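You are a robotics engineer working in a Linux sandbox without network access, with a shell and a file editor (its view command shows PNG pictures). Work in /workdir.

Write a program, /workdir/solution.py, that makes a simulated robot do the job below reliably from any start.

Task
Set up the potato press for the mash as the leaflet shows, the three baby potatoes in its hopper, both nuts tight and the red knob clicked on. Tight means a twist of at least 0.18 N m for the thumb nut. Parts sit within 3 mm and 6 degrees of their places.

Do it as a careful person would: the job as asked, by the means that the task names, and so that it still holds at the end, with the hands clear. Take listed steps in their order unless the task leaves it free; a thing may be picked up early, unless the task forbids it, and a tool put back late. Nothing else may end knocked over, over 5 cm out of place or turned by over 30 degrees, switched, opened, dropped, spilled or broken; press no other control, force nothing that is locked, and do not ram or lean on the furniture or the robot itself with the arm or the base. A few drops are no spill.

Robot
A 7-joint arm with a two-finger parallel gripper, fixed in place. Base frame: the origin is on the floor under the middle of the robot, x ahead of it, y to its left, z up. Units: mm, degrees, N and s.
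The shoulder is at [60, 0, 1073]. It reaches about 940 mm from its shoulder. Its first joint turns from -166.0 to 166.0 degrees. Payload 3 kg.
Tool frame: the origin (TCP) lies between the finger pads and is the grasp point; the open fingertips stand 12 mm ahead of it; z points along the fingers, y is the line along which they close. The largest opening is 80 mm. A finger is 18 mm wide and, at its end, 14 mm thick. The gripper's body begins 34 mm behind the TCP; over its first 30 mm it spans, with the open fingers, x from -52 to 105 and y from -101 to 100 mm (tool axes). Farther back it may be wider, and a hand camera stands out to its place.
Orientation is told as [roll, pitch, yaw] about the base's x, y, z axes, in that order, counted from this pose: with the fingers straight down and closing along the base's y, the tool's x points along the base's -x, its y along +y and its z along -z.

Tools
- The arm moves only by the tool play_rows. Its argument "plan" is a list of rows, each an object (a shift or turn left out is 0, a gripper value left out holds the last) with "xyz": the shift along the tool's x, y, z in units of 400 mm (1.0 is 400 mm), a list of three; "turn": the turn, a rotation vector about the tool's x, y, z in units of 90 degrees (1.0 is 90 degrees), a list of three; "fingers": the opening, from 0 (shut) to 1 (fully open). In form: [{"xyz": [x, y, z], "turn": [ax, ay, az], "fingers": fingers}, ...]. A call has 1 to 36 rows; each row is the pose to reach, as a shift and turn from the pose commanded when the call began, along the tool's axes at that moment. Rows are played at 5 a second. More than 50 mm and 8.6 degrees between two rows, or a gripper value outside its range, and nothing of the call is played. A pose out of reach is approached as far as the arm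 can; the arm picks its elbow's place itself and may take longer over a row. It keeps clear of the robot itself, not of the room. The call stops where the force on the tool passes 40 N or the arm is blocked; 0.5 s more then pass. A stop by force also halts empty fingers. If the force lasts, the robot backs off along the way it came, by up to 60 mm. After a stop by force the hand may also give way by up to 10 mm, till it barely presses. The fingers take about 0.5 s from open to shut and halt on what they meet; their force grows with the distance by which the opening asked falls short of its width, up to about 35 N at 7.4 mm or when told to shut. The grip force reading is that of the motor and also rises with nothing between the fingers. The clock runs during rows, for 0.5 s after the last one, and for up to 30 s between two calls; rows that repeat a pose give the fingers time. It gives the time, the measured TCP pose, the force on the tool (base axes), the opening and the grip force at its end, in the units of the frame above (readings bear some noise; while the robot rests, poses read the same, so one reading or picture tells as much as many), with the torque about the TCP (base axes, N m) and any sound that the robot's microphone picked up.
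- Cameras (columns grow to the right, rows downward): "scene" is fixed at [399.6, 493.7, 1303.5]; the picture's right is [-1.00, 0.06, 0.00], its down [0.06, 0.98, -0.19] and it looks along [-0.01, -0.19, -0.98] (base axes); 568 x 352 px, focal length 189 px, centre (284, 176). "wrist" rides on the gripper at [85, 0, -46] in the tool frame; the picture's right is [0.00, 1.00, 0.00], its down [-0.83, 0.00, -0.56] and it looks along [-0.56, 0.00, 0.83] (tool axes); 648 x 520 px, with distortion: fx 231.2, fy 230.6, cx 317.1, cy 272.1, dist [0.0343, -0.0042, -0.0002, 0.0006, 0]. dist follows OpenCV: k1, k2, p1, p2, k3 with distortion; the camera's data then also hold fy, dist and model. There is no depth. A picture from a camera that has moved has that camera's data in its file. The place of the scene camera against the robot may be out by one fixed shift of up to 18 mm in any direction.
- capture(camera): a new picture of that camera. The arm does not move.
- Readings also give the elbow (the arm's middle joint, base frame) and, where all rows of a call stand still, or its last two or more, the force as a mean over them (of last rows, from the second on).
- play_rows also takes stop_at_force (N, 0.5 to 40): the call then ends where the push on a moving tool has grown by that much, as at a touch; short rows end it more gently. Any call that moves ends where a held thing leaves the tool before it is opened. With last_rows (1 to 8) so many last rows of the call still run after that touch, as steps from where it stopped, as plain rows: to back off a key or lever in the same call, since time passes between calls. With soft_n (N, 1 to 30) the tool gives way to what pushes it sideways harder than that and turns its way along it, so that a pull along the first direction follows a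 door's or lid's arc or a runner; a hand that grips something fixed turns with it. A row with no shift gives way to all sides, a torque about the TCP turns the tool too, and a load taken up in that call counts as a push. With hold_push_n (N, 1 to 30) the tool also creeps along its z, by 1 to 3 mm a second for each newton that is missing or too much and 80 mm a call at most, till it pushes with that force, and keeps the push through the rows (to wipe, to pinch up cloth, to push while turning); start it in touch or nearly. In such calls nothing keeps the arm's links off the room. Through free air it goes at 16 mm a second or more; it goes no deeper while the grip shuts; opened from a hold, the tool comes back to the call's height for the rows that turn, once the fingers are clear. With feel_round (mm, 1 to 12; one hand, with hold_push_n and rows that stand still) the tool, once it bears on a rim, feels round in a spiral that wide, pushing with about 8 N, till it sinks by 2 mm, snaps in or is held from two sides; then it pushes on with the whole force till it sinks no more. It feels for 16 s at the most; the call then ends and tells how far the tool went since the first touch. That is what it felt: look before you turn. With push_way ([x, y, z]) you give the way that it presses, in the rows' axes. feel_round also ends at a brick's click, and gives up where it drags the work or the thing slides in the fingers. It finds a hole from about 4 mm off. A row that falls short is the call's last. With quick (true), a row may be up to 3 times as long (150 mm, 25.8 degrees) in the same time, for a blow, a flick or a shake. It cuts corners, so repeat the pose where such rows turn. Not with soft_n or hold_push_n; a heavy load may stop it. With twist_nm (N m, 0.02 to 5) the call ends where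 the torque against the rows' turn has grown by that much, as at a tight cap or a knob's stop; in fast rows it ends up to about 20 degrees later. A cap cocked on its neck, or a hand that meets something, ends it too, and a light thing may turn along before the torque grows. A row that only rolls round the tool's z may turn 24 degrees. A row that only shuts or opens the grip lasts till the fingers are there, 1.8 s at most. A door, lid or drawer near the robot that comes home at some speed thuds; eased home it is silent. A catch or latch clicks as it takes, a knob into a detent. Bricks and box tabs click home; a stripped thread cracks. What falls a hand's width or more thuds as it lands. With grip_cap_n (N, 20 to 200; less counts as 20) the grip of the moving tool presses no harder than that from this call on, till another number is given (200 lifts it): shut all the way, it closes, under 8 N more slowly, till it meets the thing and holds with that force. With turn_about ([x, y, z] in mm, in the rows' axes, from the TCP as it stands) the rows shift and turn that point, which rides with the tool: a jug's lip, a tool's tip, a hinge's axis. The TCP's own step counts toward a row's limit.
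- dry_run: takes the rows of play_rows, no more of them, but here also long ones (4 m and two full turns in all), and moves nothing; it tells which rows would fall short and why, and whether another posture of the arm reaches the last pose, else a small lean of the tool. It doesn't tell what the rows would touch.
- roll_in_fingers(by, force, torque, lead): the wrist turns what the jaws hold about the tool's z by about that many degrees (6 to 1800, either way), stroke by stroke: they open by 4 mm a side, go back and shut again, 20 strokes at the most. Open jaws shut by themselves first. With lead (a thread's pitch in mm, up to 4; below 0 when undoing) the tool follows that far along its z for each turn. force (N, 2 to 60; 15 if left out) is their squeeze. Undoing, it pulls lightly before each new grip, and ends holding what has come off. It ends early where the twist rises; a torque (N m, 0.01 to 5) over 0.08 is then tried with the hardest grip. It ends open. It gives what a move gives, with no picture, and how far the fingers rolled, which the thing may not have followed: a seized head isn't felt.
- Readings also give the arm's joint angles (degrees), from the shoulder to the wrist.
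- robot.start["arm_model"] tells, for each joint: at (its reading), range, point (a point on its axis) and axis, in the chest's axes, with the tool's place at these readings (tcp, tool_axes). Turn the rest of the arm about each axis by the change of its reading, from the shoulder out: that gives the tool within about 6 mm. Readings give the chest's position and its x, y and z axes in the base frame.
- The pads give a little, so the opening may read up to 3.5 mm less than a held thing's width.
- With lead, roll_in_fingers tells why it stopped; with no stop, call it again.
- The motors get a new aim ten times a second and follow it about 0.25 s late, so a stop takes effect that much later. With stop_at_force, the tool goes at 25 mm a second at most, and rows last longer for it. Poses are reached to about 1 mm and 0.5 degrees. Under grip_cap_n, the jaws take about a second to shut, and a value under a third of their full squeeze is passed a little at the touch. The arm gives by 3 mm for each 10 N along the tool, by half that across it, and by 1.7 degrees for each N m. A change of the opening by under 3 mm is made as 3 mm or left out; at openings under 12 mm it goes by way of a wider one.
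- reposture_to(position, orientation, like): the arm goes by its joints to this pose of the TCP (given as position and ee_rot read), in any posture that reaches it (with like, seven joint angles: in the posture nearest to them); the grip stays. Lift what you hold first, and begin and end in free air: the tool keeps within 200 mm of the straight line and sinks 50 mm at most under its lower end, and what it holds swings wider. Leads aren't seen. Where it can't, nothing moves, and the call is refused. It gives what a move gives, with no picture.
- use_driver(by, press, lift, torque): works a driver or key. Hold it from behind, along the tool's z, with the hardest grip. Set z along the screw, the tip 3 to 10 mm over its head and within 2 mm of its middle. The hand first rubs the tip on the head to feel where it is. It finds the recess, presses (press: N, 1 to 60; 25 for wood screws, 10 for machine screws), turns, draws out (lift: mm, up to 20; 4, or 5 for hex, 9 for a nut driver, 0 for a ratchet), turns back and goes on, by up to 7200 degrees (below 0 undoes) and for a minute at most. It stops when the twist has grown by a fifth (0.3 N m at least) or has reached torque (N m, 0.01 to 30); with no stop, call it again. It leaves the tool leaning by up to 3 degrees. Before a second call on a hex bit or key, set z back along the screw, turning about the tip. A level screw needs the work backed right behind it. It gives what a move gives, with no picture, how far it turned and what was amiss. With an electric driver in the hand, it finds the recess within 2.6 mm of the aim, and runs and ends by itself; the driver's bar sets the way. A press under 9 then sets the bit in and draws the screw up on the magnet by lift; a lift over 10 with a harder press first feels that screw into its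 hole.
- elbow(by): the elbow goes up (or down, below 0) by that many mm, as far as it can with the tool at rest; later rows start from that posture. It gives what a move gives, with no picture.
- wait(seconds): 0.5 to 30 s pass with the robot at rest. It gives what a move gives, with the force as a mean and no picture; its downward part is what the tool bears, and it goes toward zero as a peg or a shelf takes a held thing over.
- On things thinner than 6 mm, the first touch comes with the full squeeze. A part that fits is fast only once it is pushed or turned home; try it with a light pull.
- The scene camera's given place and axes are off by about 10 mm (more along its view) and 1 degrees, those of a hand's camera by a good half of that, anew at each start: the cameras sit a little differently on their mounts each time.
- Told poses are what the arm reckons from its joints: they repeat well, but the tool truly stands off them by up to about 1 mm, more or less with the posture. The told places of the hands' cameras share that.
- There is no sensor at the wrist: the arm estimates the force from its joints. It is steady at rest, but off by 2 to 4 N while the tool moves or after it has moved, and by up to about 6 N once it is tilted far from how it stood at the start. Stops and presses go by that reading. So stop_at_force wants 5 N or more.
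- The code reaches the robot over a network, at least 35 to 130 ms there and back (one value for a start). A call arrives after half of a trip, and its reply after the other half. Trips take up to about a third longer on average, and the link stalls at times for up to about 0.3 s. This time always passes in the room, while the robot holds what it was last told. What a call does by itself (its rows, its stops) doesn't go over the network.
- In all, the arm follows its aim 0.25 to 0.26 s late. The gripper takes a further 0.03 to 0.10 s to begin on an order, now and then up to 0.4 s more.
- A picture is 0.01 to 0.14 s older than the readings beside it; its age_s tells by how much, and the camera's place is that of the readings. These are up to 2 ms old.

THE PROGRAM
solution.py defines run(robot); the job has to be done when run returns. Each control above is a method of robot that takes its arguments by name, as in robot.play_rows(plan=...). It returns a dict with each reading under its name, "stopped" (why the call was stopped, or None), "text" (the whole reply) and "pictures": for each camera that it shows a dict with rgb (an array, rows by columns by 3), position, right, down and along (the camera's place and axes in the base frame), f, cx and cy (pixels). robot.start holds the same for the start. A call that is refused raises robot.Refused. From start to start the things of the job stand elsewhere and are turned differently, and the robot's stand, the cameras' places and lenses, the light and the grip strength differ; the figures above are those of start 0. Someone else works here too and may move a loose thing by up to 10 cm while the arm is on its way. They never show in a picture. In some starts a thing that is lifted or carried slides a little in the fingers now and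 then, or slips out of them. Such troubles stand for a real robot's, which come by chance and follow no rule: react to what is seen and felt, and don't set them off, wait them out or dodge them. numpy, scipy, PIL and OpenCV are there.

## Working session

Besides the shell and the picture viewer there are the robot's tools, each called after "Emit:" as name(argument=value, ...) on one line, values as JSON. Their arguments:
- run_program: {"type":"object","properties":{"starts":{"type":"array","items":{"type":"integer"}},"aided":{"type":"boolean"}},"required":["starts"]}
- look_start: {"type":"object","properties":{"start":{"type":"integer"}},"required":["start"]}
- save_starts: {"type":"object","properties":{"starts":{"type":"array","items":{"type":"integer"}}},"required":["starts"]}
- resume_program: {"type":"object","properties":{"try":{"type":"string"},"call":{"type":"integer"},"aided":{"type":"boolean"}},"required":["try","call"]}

Start 0 reads:
time_s: 0.0
position: [371.3, 312.0, 1082.2]
ee_rot: [0.0, 0.0, 0.0]
wrist_force: [0.0, 0.0, 0.0]
moment: [0.0, 0.0, 0.0]
opening: 80.0
grip_force: 0.1
joint angles: [43.1, -18.9, 1.8, 137.2, 0.7, 61.7, 44.5]
elbow: [40.1, -15.0, 1399.1]
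chest position: [0.0, 0.2, 1073.0]
chest axes: [[1.0, 0.0, 0.0], [0.0, 1.0, 0.0], [0.0, 0.0, 1.0]]
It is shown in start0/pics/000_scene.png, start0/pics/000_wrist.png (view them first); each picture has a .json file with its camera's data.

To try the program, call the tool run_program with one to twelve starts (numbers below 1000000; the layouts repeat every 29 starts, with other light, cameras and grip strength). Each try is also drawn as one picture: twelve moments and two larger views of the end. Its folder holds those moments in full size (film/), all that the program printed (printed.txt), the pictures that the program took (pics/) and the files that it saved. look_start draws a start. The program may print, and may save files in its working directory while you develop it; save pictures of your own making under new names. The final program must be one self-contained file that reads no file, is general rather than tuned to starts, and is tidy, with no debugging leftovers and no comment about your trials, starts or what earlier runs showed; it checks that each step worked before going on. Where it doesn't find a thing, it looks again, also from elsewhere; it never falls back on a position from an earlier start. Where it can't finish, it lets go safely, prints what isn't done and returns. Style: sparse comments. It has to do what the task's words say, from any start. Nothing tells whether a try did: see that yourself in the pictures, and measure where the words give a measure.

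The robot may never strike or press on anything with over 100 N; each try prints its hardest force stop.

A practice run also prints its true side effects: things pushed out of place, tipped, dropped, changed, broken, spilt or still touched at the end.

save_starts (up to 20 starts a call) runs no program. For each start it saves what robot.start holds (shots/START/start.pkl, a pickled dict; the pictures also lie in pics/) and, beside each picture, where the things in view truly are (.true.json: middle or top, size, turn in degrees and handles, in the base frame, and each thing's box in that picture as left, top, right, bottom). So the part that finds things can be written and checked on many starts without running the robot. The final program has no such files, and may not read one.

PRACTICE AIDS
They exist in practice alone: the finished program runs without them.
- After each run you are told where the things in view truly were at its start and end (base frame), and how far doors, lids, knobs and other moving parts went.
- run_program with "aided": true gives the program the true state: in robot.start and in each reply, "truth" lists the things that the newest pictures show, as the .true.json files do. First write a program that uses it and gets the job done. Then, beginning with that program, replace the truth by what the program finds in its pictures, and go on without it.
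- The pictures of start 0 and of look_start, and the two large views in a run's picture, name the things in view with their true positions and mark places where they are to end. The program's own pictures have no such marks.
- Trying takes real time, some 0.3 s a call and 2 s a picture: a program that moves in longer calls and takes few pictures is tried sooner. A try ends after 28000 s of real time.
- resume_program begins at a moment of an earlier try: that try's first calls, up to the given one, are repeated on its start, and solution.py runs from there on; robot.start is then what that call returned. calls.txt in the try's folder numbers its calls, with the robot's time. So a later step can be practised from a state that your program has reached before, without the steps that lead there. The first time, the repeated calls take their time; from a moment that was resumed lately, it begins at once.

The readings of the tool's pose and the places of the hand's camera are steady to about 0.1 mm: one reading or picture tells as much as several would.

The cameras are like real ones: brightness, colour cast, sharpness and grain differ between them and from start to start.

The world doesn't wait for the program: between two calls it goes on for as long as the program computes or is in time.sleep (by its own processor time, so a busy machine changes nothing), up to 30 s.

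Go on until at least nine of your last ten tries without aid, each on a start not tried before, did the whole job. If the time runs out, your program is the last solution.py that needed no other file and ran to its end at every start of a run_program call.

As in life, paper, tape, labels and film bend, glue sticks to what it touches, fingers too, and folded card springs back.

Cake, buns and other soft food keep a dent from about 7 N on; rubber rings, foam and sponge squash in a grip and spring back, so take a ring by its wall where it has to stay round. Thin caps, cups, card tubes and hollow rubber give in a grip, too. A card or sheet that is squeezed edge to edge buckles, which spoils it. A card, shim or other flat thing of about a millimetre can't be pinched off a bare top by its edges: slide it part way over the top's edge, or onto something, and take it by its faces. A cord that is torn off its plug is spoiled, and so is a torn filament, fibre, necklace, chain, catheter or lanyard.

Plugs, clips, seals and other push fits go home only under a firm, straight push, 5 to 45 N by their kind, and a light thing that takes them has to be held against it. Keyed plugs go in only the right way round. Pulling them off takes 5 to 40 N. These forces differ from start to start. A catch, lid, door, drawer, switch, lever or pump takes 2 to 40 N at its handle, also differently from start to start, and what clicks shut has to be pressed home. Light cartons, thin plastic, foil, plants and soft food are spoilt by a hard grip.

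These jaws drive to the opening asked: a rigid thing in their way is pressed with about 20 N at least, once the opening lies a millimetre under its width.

```bash
cd /workdir; ls -laR . | head -50; cat start0/pics/*.json; nproc; free -g; python3 -c "import cv2, scipy, numpy; print(cv2.__version__, scipy.__version__, numpy.__version__)"
```

```text
.:
total 16
drwxr-xr-x  4 agent agent 4096 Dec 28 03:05 .
drwxr-xr-x 22 root  root  4096 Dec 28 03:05 ..
drwxr-xr-x  2 agent agent 4096 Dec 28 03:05 pics
drwxr-xr-x  3 agent agent 4096 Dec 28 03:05 start0

./pics:
total 8
drwxr-xr-x 2 agent agent 4096 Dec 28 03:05 .
drwxr-xr-x 4 agent agent 4096 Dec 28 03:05 ..

./start0:
total 12
drwxr-xr-x 3 agent agent 4096 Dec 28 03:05 .
drwxr-xr-x 4 agent agent 4096 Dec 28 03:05 ..
drwxr-xr-x 2 agent agent 4096 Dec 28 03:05 pics

./start0/pics:
total 876
drwxr-xr-x 2 agent agent   4096 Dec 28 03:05 .
drwxr-xr-x 3 agent agent   4096 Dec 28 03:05 ..
-rw-r--r-- 1 agent agent    196 Jan  1  1970 000_scene.json
-rw-r--r-- 1 agent agent 355164 Jan  1  1970 000_scene.png
-rw-r--r-- 1 agent agent    270 Jan  1  1970 000_wrist.json
-rw-r--r-- 1 agent agent 521104 Jan  1  1970 000_wrist.png
{"position": [399.6, 493.7, 1303.5], "right": [-0.9982, 0.0599, 0.0], "down": [0.0587, 0.9795, -0.1928], "along": [-0.0115, -0.1924, -0.9812], "f": 188.7, "cx": 284.0, "cy": 176.0, "age_s": 0.025}{"position": [286.9, 311.3, 1128.4], "right": [-0.0002, 1.0, 0.001], "down": [0.8273, -0.0004, 0.5619], "along": [0.5619, 0.001, -0.8273], "f": 231.2, "cx": 317.1, "cy": 272.1, "fy": 230.6, "dist": [0.0343, -0.0042, -0.0002, 0.0006, 0], "model": "radial", "age_s": 0.02}2
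               total        used        free      shared  buff/cache   available
Mem:               3           0           3           0           0           3
Swap:              0           0           0
4.12.0 1.16.1 2.3.5
```

View /workdir/start0/pics/000_scene.png

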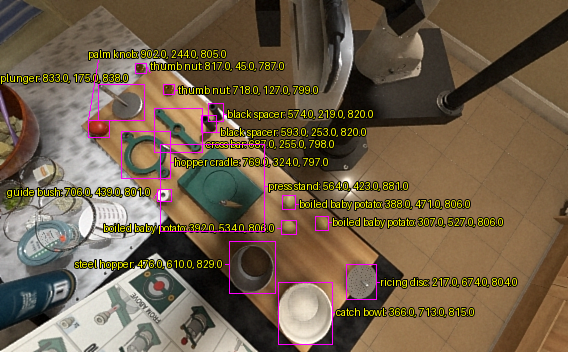

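View /workdir/start0/pics/000_wrist.png

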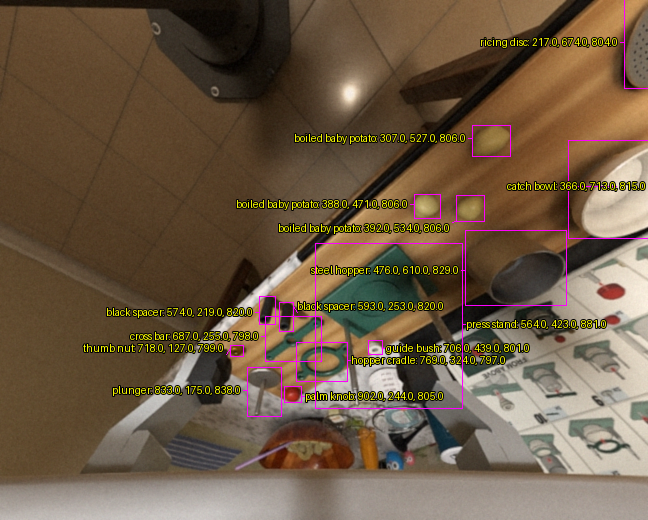

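Emit:
save_starts(starts=[0,1,2,3,4,5,6,7,8,9,10,11,12,13,14,15,16,17,18,19])

```text
shots/0: start.pkl, pics/000_scene.true.json, pics/000_wrist.true.json
shots/1: start.pkl, pics/000_scene.true.json, pics/000_wrist.true.json
shots/2: start.pkl, pics/000_scene.true.json, pics/000_wrist.true.json
shots/3: start.pkl, pics/000_scene.true.json, pics/000_wrist.true.json
shots/4: start.pkl, pics/000_scene.true.json, pics/000_wrist.true.json
shots/5: start.pkl, pics/000_scene.true.json, pics/000_wrist.true.json
shots/6: start.pkl, pics/000_scene.true.json, pics/000_wrist.true.json
shots/7: start.pkl, pics/000_scene.true.json, pics/000_wrist.true.json
shots/8: start.pkl, pics/000_scene.true.json, pics/000_wrist.true.json
shots/9: start.pkl, pics/000_scene.true.json, pics/000_wrist.true.json
shots/10: start.pkl, pics/000_scene.true.json, pics/000_wrist.true.json
shots/11: start.pkl, pics/000_scene.true.json, pics/000_wrist.true.json
shots/12: start.pkl, pics/000_scene.true.json, pics/000_wrist.true.json
shots/13: start.pkl, pics/000_scene.true.json, pics/000_wrist.true.json
shots/14: start.pkl, pics/000_scene.true.json, pics/000_wrist.true.json
shots/15: start.pkl, pics/000_scene.true.json, pics/000_wrist.true.json
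shots/16: start.pkl, pics/000_scene.true.json, pics/000_wrist.true.json
shots/17: start.pkl, pics/000_scene.true.json, pics/000_wrist.true.json
shots/18: start.pkl, pics/000_scene.true.json, pics/000_wrist.true.json
shots/19: start.pkl, pics/000_scene.true.json, pics/000_wrist.true.json
```

Emit:
look_start(start=1)

```text
time_s: 0.0
position: [109.2, 474.3, 1139.2]
ee_rot: [0.1, 0.1, -0.2]
wrist_force: [0.0, 0.0, 0.0]
moment: [0.0, 0.0, 0.0]
opening: 79.9
grip_force: 0.0
joint angles: [72.4, -15.0, 10.6, 124.7, 3.0, 70.0, 81.8]
elbow: [43.9, 0.9, 1399.0]
chest position: [-0.0, -0.1, 1073.0]
chest axes: [[1.0, 0.0, 0.0], [0.0, 1.0, 0.0], [0.0, 0.0, 1.0]]
pictures: runs/002_start1/pics/000_scene.png, runs/002_start1/pics/000_wrist.png
```

Emit:
save_starts(starts=[20,21,22,23,24,25,26,27,28,29,30,31,32,33,34,35,36,37,38,39])

```text
shots/20: start.pkl, pics/000_scene.true.json, pics/000_wrist.true.json
shots/21: start.pkl, pics/000_scene.true.json, pics/000_wrist.true.json
shots/22: start.pkl, pics/000_scene.true.json, pics/000_wrist.true.json
shots/23: start.pkl, pics/000_scene.true.json, pics/000_wrist.true.json
shots/24: start.pkl, pics/000_scene.true.json, pics/000_wrist.true.json
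shots/25: start.pkl, pics/000_scene.true.json, pics/000_wrist.true.json
shots/26: start.pkl, pics/000_scene.true.json, pics/000_wrist.true.json
shots/27: start.pkl, pics/000_scene.true.json, pics/000_wrist.true.json
shots/28: start.pkl, pics/000_scene.true.json, pics/000_wrist.true.json
shots/29: start.pkl, pics/000_scene.true.json, pics/000_wrist.true.json
shots/30: start.pkl, pics/000_scene.true.json, pics/000_wrist.true.json
shots/31: start.pkl, pics/000_scene.true.json, pics/000_wrist.true.json
shots/32: start.pkl, pics/000_scene.true.json, pics/000_wrist.true.json
shots/33: start.pkl, pics/000_scene.true.json, pics/000_wrist.true.json
shots/34: start.pkl, pics/000_scene.true.json, pics/000_wrist.true.json
shots/35: start.pkl, pics/000_scene.true.json, pics/000_wrist.true.json
shots/36: start.pkl, pics/000_scene.true.json, pics/000_wrist.true.json
shots/37: start.pkl, pics/000_scene.true.json, pics/000_wrist.true.json
shots/38: start.pkl, pics/000_scene.true.json, pics/000_wrist.true.json
shots/39: start.pkl, pics/000_scene.true.json, pics/000_wrist.true.json
```

```bash
cd /workdir; ls -R shots/0; cat shots/0/pics/000_scene.true.json; echo; python3 -c "
import pickle
d=pickle.load(open('shots/0/start.pkl','rb'))
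for k,v in d.items():
    if k=='pictures':
        for c,p in v.items(): print(c,{kk:(vv if kk!='rgb' else vv.shape) for kk,vv in p.items()})
    else: print(k,v)
"
```

```text
shots/0:
pics
start.pkl

shots/0/pics:
000_scene.json
000_scene.png
000_scene.true.json
000_wrist.json
000_wrist.png
000_wrist.true.json
{"time_s": 0.0, "things": [{"name": "catch bowl", "centre": [366.0, 713.0, 815.0], "size": [118.0, 115.0, 47.0], "yaw": -45.0, "tilt": 0, "foot_top_z": [792.0, 839.0], "box": [278, 282, 332, 344]}, {"name": "black spacer", "centre": [593.0, 253.0, 820.0], "size": [21.0, 21.0, 56.0], "yaw": -45.0, "tilt": 0, "foot_top_z": [792.0, 848.0], "box": [201, 115, 216, 132]}, {"name": "black spacer", "centre": [574.0, 219.0, 820.0], "size": [21.0, 21.0, 56.0], "yaw": -150.0, "tilt": 0, "foot_top_z": [792.0, 848.0], "box": [208, 103, 223, 121]}, {"name": "hopper cradle", "centre": [769.0, 324.0, 797.0], "size": [179.0, 108.0, 10.0], "yaw": -45.0, "tilt": 0, "foot_top_z": [792.0, 802.0], "box": [121, 131, 170, 178]}, {"name": "steel hopper", "centre": [476.0, 610.0, 829.0], "size": [93.0, 93.0, 74.0], "yaw": -45.0, "tilt": 0, "foot_top_z": [792.0, 866.0], "box": [229, 241, 275, 293]}, {"name": "ricing disc", "centre": [217.0, 674.0, 804.0], "size": [84.0, 84.0, 25.0], "yaw": 2.0, "tilt": 17, "foot_top_z": [774.0, 833.0], "box": [346, 264, 376, 299]}, {"name": "boiled baby potato", "centre": [307.0, 527.0, 806.0], "size": [37.0, 32.0, 32.0], "yaw": -47.0, "tilt": 35, "foot_top_z": [779.0, 832.0], "box": [315, 216, 328, 230]}, {"name": "boiled baby potato", "centre": [392.0, 534.0, 806.0], "size": [37.0, 32.0, 32.0], "yaw": 23.0, "tilt": 35, "foot_top_z": [779.0, 832.0], "box": [281, 220, 296, 234]}, {"name": "boiled baby potato", "centre": [388.0, 471.0, 806.0], "size": [37.0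, 32.0, 32.0], "yaw": 92.0, "tilt": 35, "foot_top_z": [779.0, 832.0], "box": [282, 195, 295, 209]}, {"name": "plunger", "centre": [833.0, 175.0, 838.0], "size": [84.0, 84.0, 92.0], "yaw": -45.0, "tilt": 0, "foot_top_z": [792.0, 884.0], "box": [98, 84, 144, 120]}, {"name": "cross bar", "centre": [687.0, 255.0, 798.0], "size": [176.0, 36.0, 12.0], "yaw": -45.0, "tilt": 0, "foot_top_z": [792.0, 804.0], "box": [154, 108, 202, 152]}, {"name": "guide bush", "centre": [706.0, 439.0, 801.0], "size": [30.0, 30.0, 19.0], "yaw": -69.0, "tilt": 0, "foot_top_z": [792.0, 811.0], "box": [157, 189, 171, 201]}, {"name": "thumb nut", "centre": [718.0, 127.0, 799.0], "size": [27.0, 27.0, 14.0], "yaw": -45.0, "tilt": 0, "foot_top_z": [792.0, 806.0], "box": [163, 84, 174, 94]}, {"name": "thumb nut", "centre": [817.0, 45.0, 787.0], "size": [27.0, 27.0, 14.0], "yaw": -96.0, "tilt": 0, "foot_top_z": [780.0, 794.0], "box": [135, 63, 146, 73]}, {"name": "palm knob", "centre": [902.0, 244.0, 805.0], "size": [42.0, 42.0, 26.0], "yaw": -45.0, "tilt": 0, "foot_top_z": [792.0, 818.0], "box": [88, 120, 109, 137]}, {"name": "press stand", "centre": [564.0, 423.0, 881.0], "size": [190.0, 135.0, 179.0], "yaw": -45.0, "tilt": 0, "foot_top_z": [792.0, 971.0], "box": [160, 144, 264, 231]}]}
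stopped None
text time_s: 0.0
position: [371.3, 312.0, 1082.2]
ee_rot: [0.0, 0.0, 0.0]
wrist_force: [0.0, 0.0, 0.0]
moment: [0.0, 0.0, 0.0]
opening: 80.0
grip_force: 0.1
joint angles: [43.1, -18.9, 1.8, 137.2, 0.7, 61.7, 44.5]
elbow: [40.1, -15.0, 1399.1]
chest position: [0.0, 0.2, 1073.0]
chest axes: [[1.0, 0.0, 0.0], [0.0, 1.0, 0.0], [0.0, 0.0, 1.0]]
time_s 0.0
position [371.3, 312.0, 1082.2]
ee_rot [0.0, 0.0, 0.0]
wrist_force [0.0, 0.0, 0.0]
moment [0.0, 0.0, 0.0]
opening 80.0
grip_force 0.1
joint angles [43.1, -18.9, 1.8, 137.2, 0.7, 61.7, 44.5]
elbow [40.1, -15.0, 1399.1]
chest position [0.0, 0.2, 1073.0]
chest axes [[1.0, 0.0, 0.0], [0.0, 1.0, 0.0], [0.0, 0.0, 1.0]]
scene {'position': array([ 399.6,  493.7, 1303.5]), 'right': array([-0.9982,  0.0599,  0.    ]), 'down': array([ 0.0587,  0.9795, -0.1928]), 'along': array([-0.0115, -0.1924, -0.9812]), 'f': 188.7, 'cx': 284.0, 'cy': 176.0, 'age_s': 0.025, 'rgb': (352, 568, 3)}
wrist {'position': array([ 286.9,  311.3, 1128.4]), 'right': array([-2.e-04,  1.e+00,  1.e-03]), 'down': array([ 8.273e-01, -4.000e-04,  5.619e-01]), 'along': array([ 0.5619,  0.001 , -0.8273]), 'f': 231.2, 'cx': 317.1, 'cy': 272.1, 'fy': 230.6, 'dist': array([ 0.0343, -0.0042, -0.0002,  0.0006,  0.    ]), 'model': 'radial', 'age_s': 0.02, 'rgb': (520, 648, 3)}
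arm_model {'at': [43.1, -18.92, 1.82, 137.21, 0.67, 61.74, 44.48], 'range': [[-164.0, 164.0], [-99.0, 99.0], [-164.0, 164.0], [6.0, 174.0], [-164.0, 164.0], [-33.0, 179.0], [-209.0, 119.0]], 'point': [[60.0, 0.0, 0.0], [60.0, 0.0, 0.0], [-14.8, -70.0, 298.9], [40.3, -14.8, 325.7], [308.7, 250.3, 216.3], [308.7, 250.3, 216.3], [371.4, 312.0, 109.2]], 'axis': [[0.0, 0.0, 1.0], [-0.6833, 0.7302, 0.0], [-0.2368, -0.2216, 0.946], [-0.7049, 0.7092, -0.0103], [0.628, 0.6173, -0.474], [-0.701, 0.7131, 0.0], [-0.0004, -0.0005, -1.0]], 'slides': [False, False, False, False, False, False, False], 'tcp': [371.3, 311.9, 9.2], 'tool_axes': [[-1.0, -0.0004, 0.0004], [-0.0004, 1.0, -0.0005], [-0.0004, -0.0005, -1.0]]}
```

View /workdir/runs/002_start1/pics/000_scene.png

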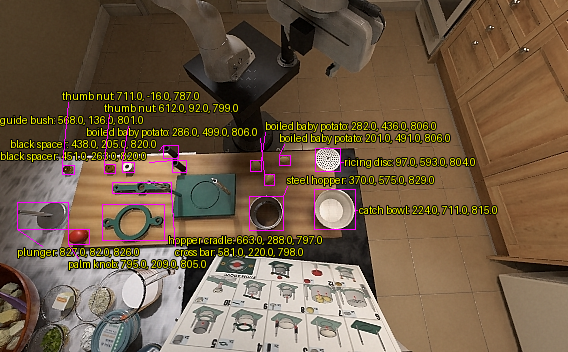

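```bash
cd /workdir; mkdir -p v; cat > mont.py <<'E'
import pickle, numpy as np, cv2, sys
def load(s): return pickle.load(open(f'shots/{s}/start.pkl','rb'))
for k in range(0,36,12):
    ims=[]
    for s in range(k,k+12):
        d=load(s); im=d['pictures']['scene']['rgb'][...,::-1].copy()
        cv2.putText(im,str(s),(5,20),0,0.7,(0,255,255),2); ims.append(cv2.resize(im,(568,352)))
    cv2.imwrite(f'v/m{k}.png',np.vstack([np.hstack(ims[i:i+3]) for i in range(0,12,3)]))
E
python3 mont.py; python3 - <<'E'
import json,pickle
import numpy as np
for s in range(40):
    t=json.load(open(f'/workdir/shots/{s}/pics/000_scene.true.json'))['things']
    d=pickle.load(open(f'/workdir/shots/{s}/start.pkl','rb'))
    st=[x for x in t if x['name']=='press stand']
    print(s,len(t),[(x['centre'],x['yaw'],x['size']) for x in st],d['position'],d['pictures']['scene']['position'],d['pictures']['scene']['f'],d['pictures']['wrist']['f'],d['chest position'])
E
```

```text
0 16 [([564.0, 423.0, 881.0], -45.0, [190.0, 135.0, 179.0])] [371.3, 312.0, 1082.2] [ 399.6  493.7 1303.5] 188.7 231.2 [0.0, 0.2, 1073.0]
1 15 [] [109.2, 474.3, 1139.2] [ 393.   643.3 1464.8] 209.0 231.2 [-0.0, -0.1, 1073.0]
2 16 [([748.0, 100.0, 881.0], -90.0, [190.0, 135.0, 179.0])] [523.2, -75.5, 1099.6] [  61.8  476.6 1475.6] 209.5 231.2 [0.1, 0.1, 1073.0]
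3 15 [] [358.5, 113.1, 1117.7] [ 404.4 -471.9 1319.1] 217.7 231.2 [-0.0, -0.0, 1072.9]
4 15 [] [341.9, -168.4, 1079.0] [  71.   492.  1472.2] 234.8 231.2 [-0.0, 0.2, 1073.0]
5 16 [([352.0, 494.0, 881.0], -45.0, [190.0, 135.0, 179.0])] [422.2, 172.5, 1108.0] [ 397.7  490.2 1464.4] 201.5 231.2 [-0.0, -0.0, 1073.1]
6 16 [([423.0, 423.0, 881.0], -45.0, [190.0, 135.0, 179.0])] [315.1, 368.8, 1099.6] [ 404.5  644.5 1463.7] 240.6 231.2 [0.1, 0.1, 1072.8]
7 15 [] [155.7, 452.8, 1145.3] [ 397.2 -623.2 1476.7] 288.3 231.2 [0.1, -0.1, 1073.3]
8 16 [([423.0, 494.0, 881.0], -45.0, [190.0, 135.0, 179.0])] [72.4, 386.9, 1042.4] [ 397.8  491.9 1463.9] 215.3 231.2 [-0.1, 0.1, 1073.0]
9 16 [([458.0, 388.0, 881.0], -45.0, [190.0, 135.0, 179.0])] [194.0, 407.6, 1085.3] [ 396.4  640.5 1304.5] 188.7 231.2 [0.0, -0.0, 1073.0]
10 16 [([423.0, 494.0, 881.0], -45.0, [190.0, 135.0, 179.0])] [333.9, 352.6, 1108.2] [ 400.3  640.6 1304.2] 188.7 231.2 [0.0, 0.1, 1073.0]
11 15 [] [422.4, -79.3, 1133.2] [ 230.   635.5 1468. ] 199.5 231.2 [-0.2, -0.1, 1072.9]
12 16 [([494.0, 494.0, 881.0], -45.0, [190.0, 135.0, 179.0])] [392.6, 327.3, 1044.2] [ 397.7  640.4 1464.3] 283.3 231.2 [-0.1, 0.1, 1073.1]
13 16 [([493.0, 423.0, 881.0], -45.0, [190.0, 135.0, 179.0])] [263.1, 416.7, 1037.5] [ 389.1  494.3 1465.8] 191.3 231.2 [0.1, -0.0, 1073.1]
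14 16 [([423.0, 423.0, 881.0], -45.0, [190.0, 135.0, 179.0])] [132.2, 474.2, 1100.5] [ 391.   639.1 1306. ] 188.7 231.2 [0.2, 0.0, 1072.9]
15 16 [([423.0, 423.0, 881.0], -45.0, [190.0, 135.0, 179.0])] [232.3, 421.0, 1062.1] [ 411.7 -474.4 1318.6] 239.1 231.2 [0.0, 0.1, 1073.1]
16 16 [([493.0, 423.0, 881.0], -45.0, [190.0, 135.0, 179.0])] [418.3, 197.3, 1105.2] [ 226.1  638.1 1465.7] 210.5 231.2 [-0.0, 0.1, 1073.1]
17 16 [([529.0, 458.0, 881.0], -45.0, [190.0, 135.0, 179.0])] [463.8, 190.9, 1113.6] [ 390.5  635.7 1467.6] 213.4 231.2 [0.0, 0.1, 1073.0]
18 15 [] [449.5, 3.2, 1145.0] [ 405.6  637.  1466. ] 188.7 231.2 [-0.1, 0.0, 1073.2]
19 16 [([423.0, 423.0, 881.0], -45.0, [190.0, 135.0, 179.0])] [212.3, 405.5, 1128.3] [ 397.8  639.9 1464.5] 272.7 231.2 [0.0, -0.0, 1073.1]
20 16 [([458.0, 388.0, 881.0], -45.0, [190.0, 135.0, 179.0])] [191.8, 409.7, 1068.3] [ 214.   633.7 1467.9] 188.7 231.2 [0.0, -0.1, 1073.0]
21 15 [] [115.1, 499.5, 1142.0] [ 216.8 -474.  1476.2] 225.7 231.2 [-0.0, -0.1, 1072.8]
22 15 [] [399.6, 69.5, 1052.4] [ 394.9  491.4 1464.9] 254.3 231.2 [-0.1, 0.1, 1072.8]
23 16 [([423.0, 423.0, 881.0], -45.0, [190.0, 135.0, 179.0])] [382.4, 246.5, 1074.4] [ 231.6 -623.9 1479.2] 252.8 231.2 [0.3, 0.1, 1073.0]
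24 16 [([423.0, 423.0, 881.0], -45.0, [190.0, 135.0, 179.0])] [193.5, 399.8, 1051.3] [ 394.8  638.2 1305.5] 193.5 231.2 [-0.0, 0.0, 1072.9]
25 15 [] [44.1, 524.0, 1093.4] [  58.9  648.3 1464.1] 222.1 231.2 [0.1, -0.1, 1072.9]
26 15 [] [356.7, -224.6, 1106.3] [ 399.8 -637.5 1465.8] 224.9 231.2 [0.1, -0.0, 1073.0]
27 15 [] [393.8, 61.4, 1139.2] [  65.8  500.7 1466.9] 207.8 231.2 [0.1, 0.0, 1072.9]
28 15 [] [549.7, 39.6, 1051.8] [ 221.2  635.7 1466.1] 207.0 231.2 [0.0, -0.0, 1073.0]
29 16 [([564.0, 423.0, 881.0], -45.0, [190.0, 135.0, 179.0])] [422.1, 293.6, 1097.1] [ 227.8  640.3 1465.2] 243.4 231.2 [0.1, 0.1, 1072.8]
30 16 [([458.0, 387.0, 881.0], -45.0, [190.0, 135.0, 179.0])] [320.9, 458.8, 1104.0] [ 396.8  638.9 1305.5] 188.7 231.2 [-0.1, -0.0, 1073.1]
31 15 [] [303.7, -262.6, 1130.6] [ 416.6 -489.9 1469.1] 225.3 231.2 [-0.2, -0.1, 1073.2]
32 16 [([458.0, 458.0, 881.0], -45.0, [190.0, 135.0, 179.0])] [367.6, 317.0, 1106.5] [ 409.2 -469.3 1327.6] 256.8 231.2 [0.1, -0.1, 1073.2]
33 16 [([698.0, -50.0, 881.0], -90.0, [190.0, 135.0, 179.0])] [440.5, 203.7, 1053.2] [ 241.3 -632.7 1318. ] 264.3 231.2 [0.0, 0.1, 1072.8]
34 16 [([352.0, 494.0, 881.0], -45.0, [190.0, 135.0, 179.0])] [274.8, 487.7, 1123.6] [ 420.7 -477.1 1484.1] 188.7 231.2 [-0.1, 0.0, 1072.8]
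35 16 [([423.0, 423.0, 881.0], -45.0, [190.0, 135.0, 179.0])] [387.3, 135.0, 1078.7] [  69.7  646.5 1469.7] 188.7 231.2 [-0.2, -0.2, 1072.8]
36 16 [([529.0, 458.0, 881.0], -45.0, [190.0, 135.0, 179.0])] [390.1, 258.9, 1111.0] [  70.5 -630.7 1478.4] 285.1 231.2 [-0.0, 0.1, 1073.2]
37 15 [] [71.9, 493.0, 1098.6] [ 221.4  502.3 1463. ] 229.6 231.2 [0.1, -0.1, 1073.1]
38 13 [] [79.3, 387.9, 1103.8] [  67.1  643.1 1308.5] 188.7 231.2 [0.0, 0.0, 1072.9]
39 16 [([423.0, 494.0, 881.0], -45.0, [190.0, 135.0, 179.0])] [146.1, 502.0, 1128.5] [ 414.5 -475.5 1319.1] 243.2 231.2 [0.0, -0.0, 1073.1]
```

View /workdir/v/m0.png

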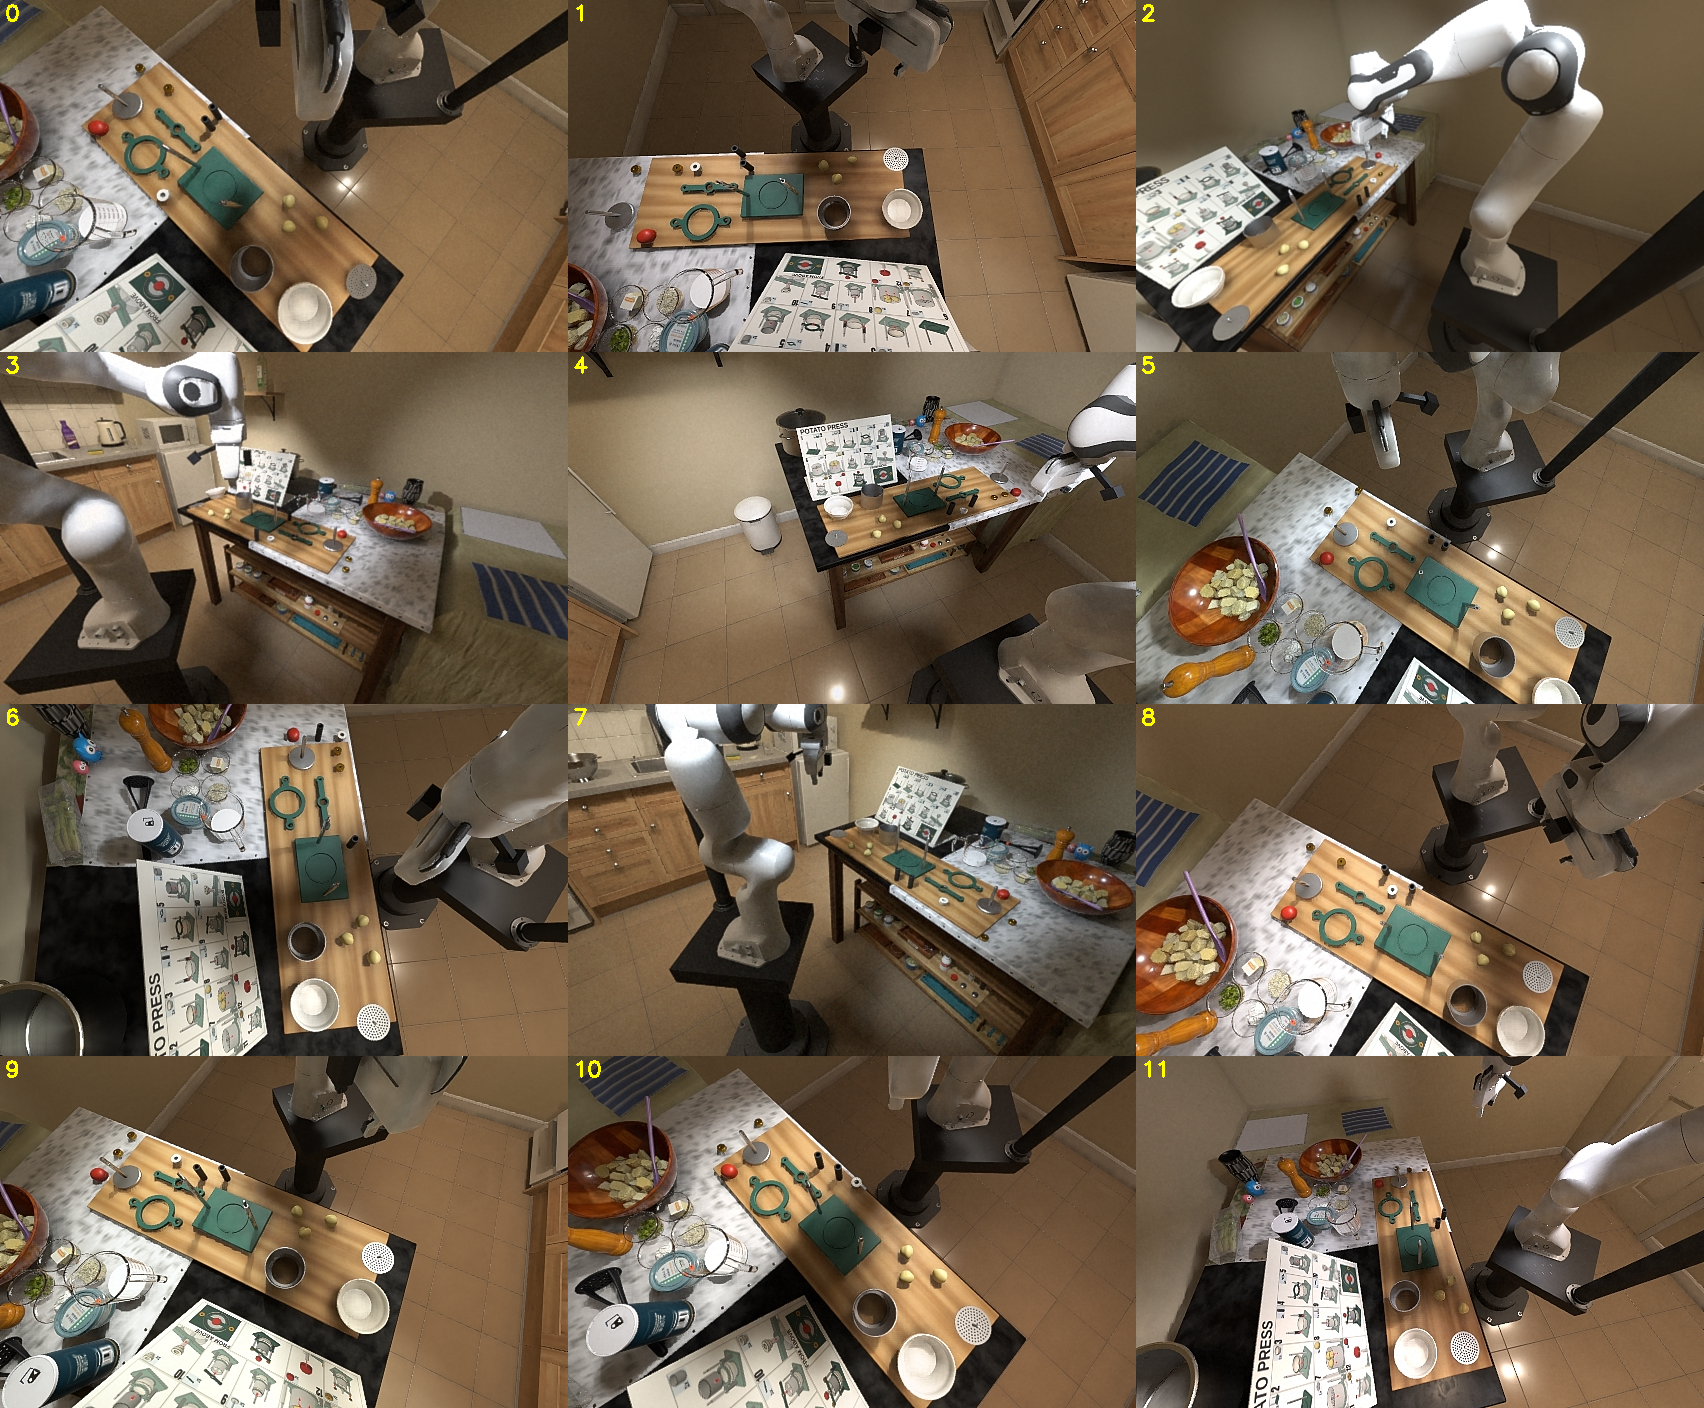

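```bash
cd /workdir; python3 - <<'E'
import json,pickle
import numpy as np
for s in range(29):
    t=json.load(open(f'/workdir/shots/{s}/pics/000_scene.true.json'))['things']
    t2=json.load(open(f'/workdir/shots/{s}/pics/000_wrist.true.json'))['things']
    al={}
    for x in t+t2: al[(x['name'],tuple(x['centre']))]=x
    al=list(al.values())
    st=[x for x in al if x['name']=='press stand']
    print(s,[(x['centre'],x['yaw']) for x in st])
    print('   ',' '.join(f"{x['name'].split()[-1]}({x['centre'][0]:.0f},{x['centre'][1]:.0f},{x['centre'][2]:.0f};{x['yaw']:.0f}{'/t%d'%x['tilt'] if x['tilt'] and 'pot' not in x['name'] else ''})" for x in al if x['name']!='press stand'))
E
```

```text
0 [([564.0, 423.0, 881.0], -45.0)]
    bowl(366,713,815;-45) spacer(593,253,820;-45) spacer(574,219,820;-150) cradle(769,324,797;-45) hopper(476,610,829;-45) disc(217,674,804;2/t17) potato(307,527,806;-47) potato(392,534,806;23) potato(388,471,806;92) plunger(833,175,838;-45) bar(687,255,798;-45) bush(706,439,801;-69) nut(718,127,799;-45) nut(817,45,787;-96) knob(902,244,805;-45)
1 []
    bowl(224,711,815;-118) spacer(451,263,820;128) spacer(438,205,820;-96) cradle(663,288,797;-45) hopper(370,575,829;-45) disc(97,593,804;-161) potato(201,491,806;-47) potato(286,499,806;23) potato(282,436,806;92) plunger(827,82,826;-51) bar(581,220,798;-45) bush(568,136,801;-45) nut(612,92,799;-45) nut(711,-16,787;38) knob(795,209,805;-45)
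2 [([748.0, 100.0, 881.0], -90.0)]
    bowl(798,503,815;93) spacer(613,-62,820;-22) spacer(608,-3,820;35) cradle(823,-115,797;-90) hopper(818,295,829;-90) disc(643,517,804;35) potato(640,355,806;-92) potato(705,301,806;-22) potato(657,259,806;47) plunger(763,-265,838;-90) bar(716,-105,798;-90) bush(648,-155,801;-90) nut(648,-218,799;-90) nut(624,-329,792;107/t54) knob(776,-377,793;-12)
3 []
    bowl(203,820,812;-53/t14) spacer(590,458,820;29) spacer(418,299,820;176) cradle(663,359,797;-45) hopper(370,646,829;-45) disc(102,705,803;-141/t16) potato(201,562,806;-47) potato(285,570,806;23) potato(281,506,806;92) plunger(727,211,838;-45) bar(580,291,798;-45) bush(475,283,801;-116) nut(759,124,787;-151) nut(723,69,787;127) knob(795,280,805;-45)
4 []
    bowl(763,295,815;-90) spacer(594,-129,820;144) spacer(598,-245,820;-90) cradle(773,-265,797;-90) hopper(768,145,829;-90) disc(636,349,804;-173) potato(590,205,806;-92) potato(655,151,806;-22) potato(607,109,806;47) plunger(718,-521,826;-78) bar(666,-255,798;-90) bush(576,-182,801;138) nut(598,-368,799;-90) nut(598,-428,799;-90) knob(600,-502,793;-168)
5 [([352.0, 494.0, 881.0], -45.0)]
    bowl(144,827,815;36) spacer(309,367,820;66) spacer(346,334,820;4) cradle(557,395,797;-45) hopper(264,681,829;-45) disc(16,693,804;35) potato(95,598,806;-47) potato(180,605,806;23) potato(176,542,806;92) plunger(621,246,838;-45) bar(474,326,798;-45) bush(462,243,801;-45) nut(555,86,790;-152/t28) nut(673,141,787;-163) knob(689,315,805;-45)
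6 [([423.0, 423.0, 881.0], -45.0)]
    bowl(225,713,815;-45) spacer(400,311,820;87) spacer(703,75,808;-150) cradle(628,324,797;-45) hopper(334,610,829;-45) disc(71,656,804;91) potato(166,527,806;-47) potato(250,534,806;23) potato(246,471,806;92) plunger(691,176,838;-45) bar(545,255,798;-45) bush(646,24,790;-155) nut(577,128,799;-45) nut(619,85,799;-45) knob(771,121,793;130)
7 []
    bowl(331,748,815;-45) spacer(527,291,820;62) spacer(476,334,820;130) cradle(734,360,797;-45) hopper(440,646,829;-45) disc(191,695,804;-25) potato(272,562,806;-47) potato(356,570,806;23) potato(352,506,806;92) plunger(798,211,838;-45) bar(651,291,798;-45) bush(638,207,801;-45) nut(745,63,787;180) nut(858,145,787;-161) knob(866,280,805;-45)
8 [([423.0, 494.0, 881.0], -45.0)]
    bowl(225,784,815;-45) spacer(384,352,820;131) spacer(447,272,820;150) cradle(628,395,797;-45) hopper(334,681,829;-45) disc(111,692,804;-45) potato(166,598,806;-47) potato(250,605,806;23) potato(246,542,806;92) plunger(691,246,838;-45) bar(545,326,798;-45) bush(443,335,801;125) nut(577,198,799;-45) nut(669,112,787;-64) knob(760,315,805;-45)
9 [([458.0, 388.0, 881.0], -45.0)]
    bowl(232,714,815;-130) spacer(505,223,820;58) spacer(439,251,820;167) cradle(663,289,797;-45) hopper(370,575,829;-45) disc(124,629,804;71) potato(201,492,806;-47) potato(285,499,806;23) potato(282,436,806;92) plunger(727,140,838;-45) bar(580,220,798;-45) bush(568,137,801;-45) nut(699,-29,787;136) nut(750,28,787;12) knob(814,93,793;-48)
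10 [([423.0, 494.0, 881.0], -45.0)]
    bowl(225,783,815;-45) spacer(432,322,820;-36) spacer(490,285,820;-45) cradle(628,395,797;-45) hopper(334,681,829;-45) disc(93,710,804;147) potato(166,598,806;-47) potato(250,605,806;23) potato(246,542,806;92) plunger(692,246,838;-45) bar(545,326,798;-45) bush(380,345,801;-123) nut(710,120,787;70) nut(811,223,787;29) knob(760,315,805;-45)
11 []
    bowl(225,642,815;-45) spacer(406,173,820;104) spacer(402,227,820;-19) cradle(628,253,797;-45) hopper(334,540,829;-45) disc(112,550,804;-45) potato(166,456,806;-47) potato(250,463,806;23) potato(246,400,806;92) plunger(692,105,838;-45) bar(545,185,798;-45) bush(766,30,790;134) nut(639,-40,790;-126/t33) nut(707,1,787;-100) knob(760,173,805;-45)
12 [([494.0, 494.0, 881.0], -45.0)]
    bowl(296,783,815;-45) spacer(450,366,820;6) spacer(520,299,820;149) cradle(699,395,797;-45) hopper(405,681,829;-45) disc(144,684,804;-128) potato(237,598,806;-47) potato(321,605,806;23) potato(317,542,806;92) plunger(762,246,838;-45) bar(616,326,798;-45) bush(603,243,801;-45) nut(873,227,787;-107) nut(757,98,787;150) knob(797,146,793;128)
13 [([493.0, 423.0, 881.0], -45.0)]
    bowl(243,784,813;-145/t16) spacer(484,234,820;-121) spacer(456,285,820;12) cradle(698,324,797;-45) hopper(405,610,829;-45) disc(182,621,804;-45) potato(236,527,806;-47) potato(321,534,806;23) potato(317,471,806;92) plunger(778,37,826;60) bar(616,256,798;-45) bush(603,172,801;-45) nut(843,99,787;168) nut(690,85,799;-45) knob(831,244,805;-45)
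14 [([423.0, 423.0, 881.0], -45.0)]
    bowl(199,739,815;-45) spacer(415,272,820;-9) spacer(568,433,820;118) cradle(628,324,797;-45) hopper(334,610,829;-45) disc(83,648,804;-175) potato(166,527,806;-47) potato(250,534,806;23) potato(246,471,806;92) plunger(692,175,838;-45) bar(545,255,798;-45) bush(756,83,790;68) nut(638,21,787;24) nut(701,55,787;-88) knob(760,244,805;-45)
15 [([423.0, 423.0, 881.0], -45.0)]
    bowl(168,773,814;-34/t19) spacer(451,253,820;-45) spacer(689,48,808;-3) cradle(628,324,797;-45) hopper(334,610,829;-45) disc(63,652,804;-152) potato(166,527,806;-47) potato(250,534,806;23) potato(246,471,806;92) plunger(691,176,838;-45) bar(545,255,798;-45) bush(641,8,790;-93) nut(390,264,799;-61) nut(789,154,787;67) knob(760,244,805;-45)
16 [([493.0, 423.0, 881.0], -45.0)]
    bowl(270,779,815;-45) spacer(555,248,820;71) spacer(731,26,808;-6) cradle(698,324,797;-45) hopper(405,610,829;-45) disc(182,621,804;-45) potato(236,527,806;-47) potato(321,534,806;23) potato(317,471,806;92) plunger(762,176,838;-45) bar(616,256,798;-45) bush(484,270,801;-39) nut(804,77,787;123) nut(690,85,799;-45) knob(831,244,805;-45)
17 [([529.0, 458.0, 881.0], -45.0)]
    bowl(331,748,815;-45) spacer(471,316,820;-135) spacer(513,337,820;92) cradle(734,360,797;-45) hopper(440,646,829;-45) disc(153,687,803;-76/t16) potato(272,562,806;-47) potato(356,570,806;23) potato(352,506,806;92) plunger(798,211,838;-45) bar(651,291,798;-45) bush(638,207,801;-45) nut(683,163,799;-45) nut(737,47,787;104) knob(818,80,793;-151)
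18 []
    bowl(237,716,815;-58) spacer(438,224,820;-138) spacer(525,179,820;-45) cradle(663,289,797;-45) hopper(370,575,829;-45) disc(145,624,804;-142) potato(201,492,806;-47) potato(285,499,806;23) potato(282,436,806;92) plunger(727,140,838;-45) bar(580,220,798;-45) bush(692,-7,790;117) nut(612,92,799;-45) nut(754,26,787;-7) knob(795,209,805;-45)
19 [([423.0, 423.0, 881.0], -45.0)]
    bowl(201,768,815;-75) spacer(400,300,820;52) spacer(490,214,820;-45) cradle(628,324,797;-45) hopper(334,610,829;-45) disc(111,621,804;-45) potato(166,527,806;-47) potato(250,534,806;23) potato(246,471,806;92) plunger(691,176,838;-45) bar(545,255,798;-45) bush(532,172,801;-45) nut(750,92,787;78) nut(687,48,787;140) knob(760,244,805;-45)
20 [([458.0, 388.0, 881.0], -45.0)]
    bowl(237,740,815;-59) spacer(499,218,820;-40) spacer(452,231,820;52) cradle(663,289,797;-45) hopper(370,575,829;-45) disc(119,585,804;-55) potato(201,492,806;-47) potato(285,499,806;23) potato(282,436,806;92) plunger(727,140,838;-45) bar(580,220,798;-45) bush(728,0,790;-166) nut(612,92,799;-45) nut(655,50,799;-45) knob(800,84,793;47)
21 []
    bowl(328,740,815;142) spacer(523,313,820;-1) spacer(631,246,820;157) cradle(769,324,797;-45) hopper(476,610,829;-45) disc(228,634,804;7) potato(307,527,806;-47) potato(392,534,806;23) potato(388,471,806;92) plunger(828,28,826;52) bar(687,255,798;-45) bush(674,172,801;-45) nut(584,225,799;107) nut(761,85,799;-45) knob(938,128,793;131)
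22 []
    bowl(260,748,815;-45) spacer(462,282,820;-87) spacer(426,315,820;-48) cradle(663,359,797;-45) hopper(370,646,829;-45) disc(110,669,804;-7) potato(201,562,806;-47) potato(285,570,806;23) potato(281,506,806;92) plunger(805,137,826;-178) bar(580,291,798;-45) bush(568,207,801;-45) nut(721,79,787;-79) nut(673,50,787;49) knob(795,280,805;-45)
23 [([423.0, 423.0, 881.0], -45.0)]
    bowl(184,802,812;32/t14) spacer(419,282,820;137) spacer(480,248,820;168) cradle(628,324,797;-45) hopper(334,610,829;-45) disc(64,650,804;-70) potato(166,527,806;-47) potato(250,534,806;23) potato(246,471,806;92) plunger(691,176,838;-45) bar(545,255,798;-45) bush(448,214,801;-47) nut(577,128,799;-45) nut(702,48,787;60) knob(800,133,793;-61)
24 [([423.0, 423.0, 881.0], -45.0)]
    bowl(172,755,815;112) spacer(445,270,820;-105) spacer(490,214,820;-45) cradle(628,324,797;-45) hopper(334,610,829;-45) disc(68,641,804;115) potato(166,527,806;-47) potato(250,534,806;23) potato(246,471,806;92) plunger(691,176,838;-45) bar(545,255,798;-45) bush(532,172,801;-45) nut(703,41,787;96) nut(619,85,799;-45) knob(779,119,793;-14)
25 []
    bowl(296,713,815;-45) spacer(853,231,820;21) spacer(465,299,820;-84) cradle(699,324,797;-45) hopper(405,610,829;-45) disc(166,624,804;-139) potato(237,527,806;-47) potato(321,534,806;23) potato(317,471,806;92) plunger(762,175,838;-45) bar(616,255,798;-45) bush(800,103,790;-122) nut(630,435,799;-131) nut(690,85,799;-45) knob(750,57,799;31/t19)
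26 []
    bowl(761,292,815;-70) spacer(607,-156,820;-83) spacer(598,-295,820;-90) cradle(773,-315,797;-90) hopper(768,95,829;-90) disc(611,330,802;-5/t14) potato(590,155,806;-92) potato(655,101,806;-22) potato(607,59,806;47) plunger(728,-572,826;46) bar(666,-305,798;-90) bush(598,-355,801;-90) nut(634,-544,787;-88) nut(556,-208,799;-118) knob(810,-465,805;-90)
27 []
    bowl(296,783,815;-45) spacer(548,312,820;-121) spacer(452,332,820;138) cradle(699,395,797;-45) hopper(405,681,829;-45) disc(121,722,803;-112/t16) potato(237,598,806;-47) potato(321,605,806;23) potato(317,542,806;92) plunger(762,246,838;-45) bar(616,326,798;-45) bush(603,243,801;-45) nut(731,91,787;-22) nut(798,163,787;112) knob(831,315,805;-45)
28 []
    bowl(300,801,815;-166) spacer(504,287,820;-74) spacer(674,468,820;-105) cradle(734,360,797;-45) hopper(440,646,829;-45) disc(218,656,804;-45) potato(272,562,806;-47) potato(356,570,806;23) potato(352,506,806;92) plunger(798,211,838;-45) bar(651,291,798;-45) bush(638,207,801;-45) nut(761,75,787;4) nut(829,99,787;-180) knob(866,280,805;-45)
```

```bash
cd /workdir; cat > base.py <<'E'
import numpy as np, cv2, pickle
from scipy.spatial.transform import Rotation as Rot
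R0=np.diag([-1.,1,-1])
def rot_of(e): return Rot.from_euler('xyz',e,degrees=True).as_matrix()@R0
def down(yaw,tilt=0.):
    return Rot.from_euler('z',yaw,degrees=True).as_matrix()@Rot.from_euler('y',tilt,degrees=True).as_matrix()@R0
class Arm:
    def __init__(s,robot):
        s.r=robot; s.n=0; s.take(robot.start)
    def take(s,d):
        s.d=d; s.p=np.array(d['position'],float); s.R=rot_of(d['ee_rot']); return d
    def go(s,p,R=None,fingers=None,step=40.,astep=8.,hold=0,**kw):
        R=s.R if R is None else R
        dp=s.R.T@(np.array(p,float)-s.p); rv=Rot.from_matrix(s.R.T@R).as_rotvec(degrees=True)
        n=int(max(1,np.ceil(np.linalg.norm(dp)/step),np.ceil(np.linalg.norm(rv)/astep)))
        if n+hold>36:
            k=30/n
            s.go(s.p+s.R@dp*k,s.R@Rot.from_rotvec(rv*k,degrees=True).as_matrix(),fingers,step,astep,**kw)
            return s.go(p,R,fingers,step,astep,hold,**kw)
        rows=[]
        for i in list(range(1,n+1))+[n]*hold:
            r={'xyz':list(dp*i/n/400),'turn':list(rv*i/n/90)}
            if fingers is not None: r['fingers']=fingers/80
            rows.append(r)
        return s.take(s.r.play_rows(plan=rows,**kw))
    def snap(s,name,cam='wrist'):
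        d=s.r.capture(camera=cam)
        pic=d['pictures'][cam]
        pickle.dump({'pic':pic,'p':s.p,'R':s.R,'truth':d.get('truth')},open(name+'.pkl','wb'))
        return pic
E
cat > mk.sh <<'E'
#!/bin/bash
cat base.py $1 > solution.py
E
chmod +x mk.sh
cat > e1.py <<'E'
def run(robot):
    a=Arm(robot)
    print(robot.start.keys())
    print(robot.start.get('truth'))
    S=np.array([564,423,0.]); u=np.array([.7071,-.7071,0]); v=np.array([.7071,.7071,0]); z=np.array([0,0,1.])
    def P(a_,b_,c_): return S+a_*u+b_*v+c_*z
    d=a.go(P(-200,-50,1080),down(45,-20)); print(d['text']); print(d.keys(), d['pictures'].keys() if 'pictures' in d else None)
    a.snap('l0')
    for i,(uu,vv,zz) in enumerate([(-320,40,1060),(-200,40,1060),(-80,40,1060),(-320,0,980),(-200,0,980)]):
        d=a.go(P(uu,vv,zz),down(45,-25)); print(d['text'])
        a.snap('l%d'%(i+1))
E
./mk.sh e1.py
```

```text
(no output)
```

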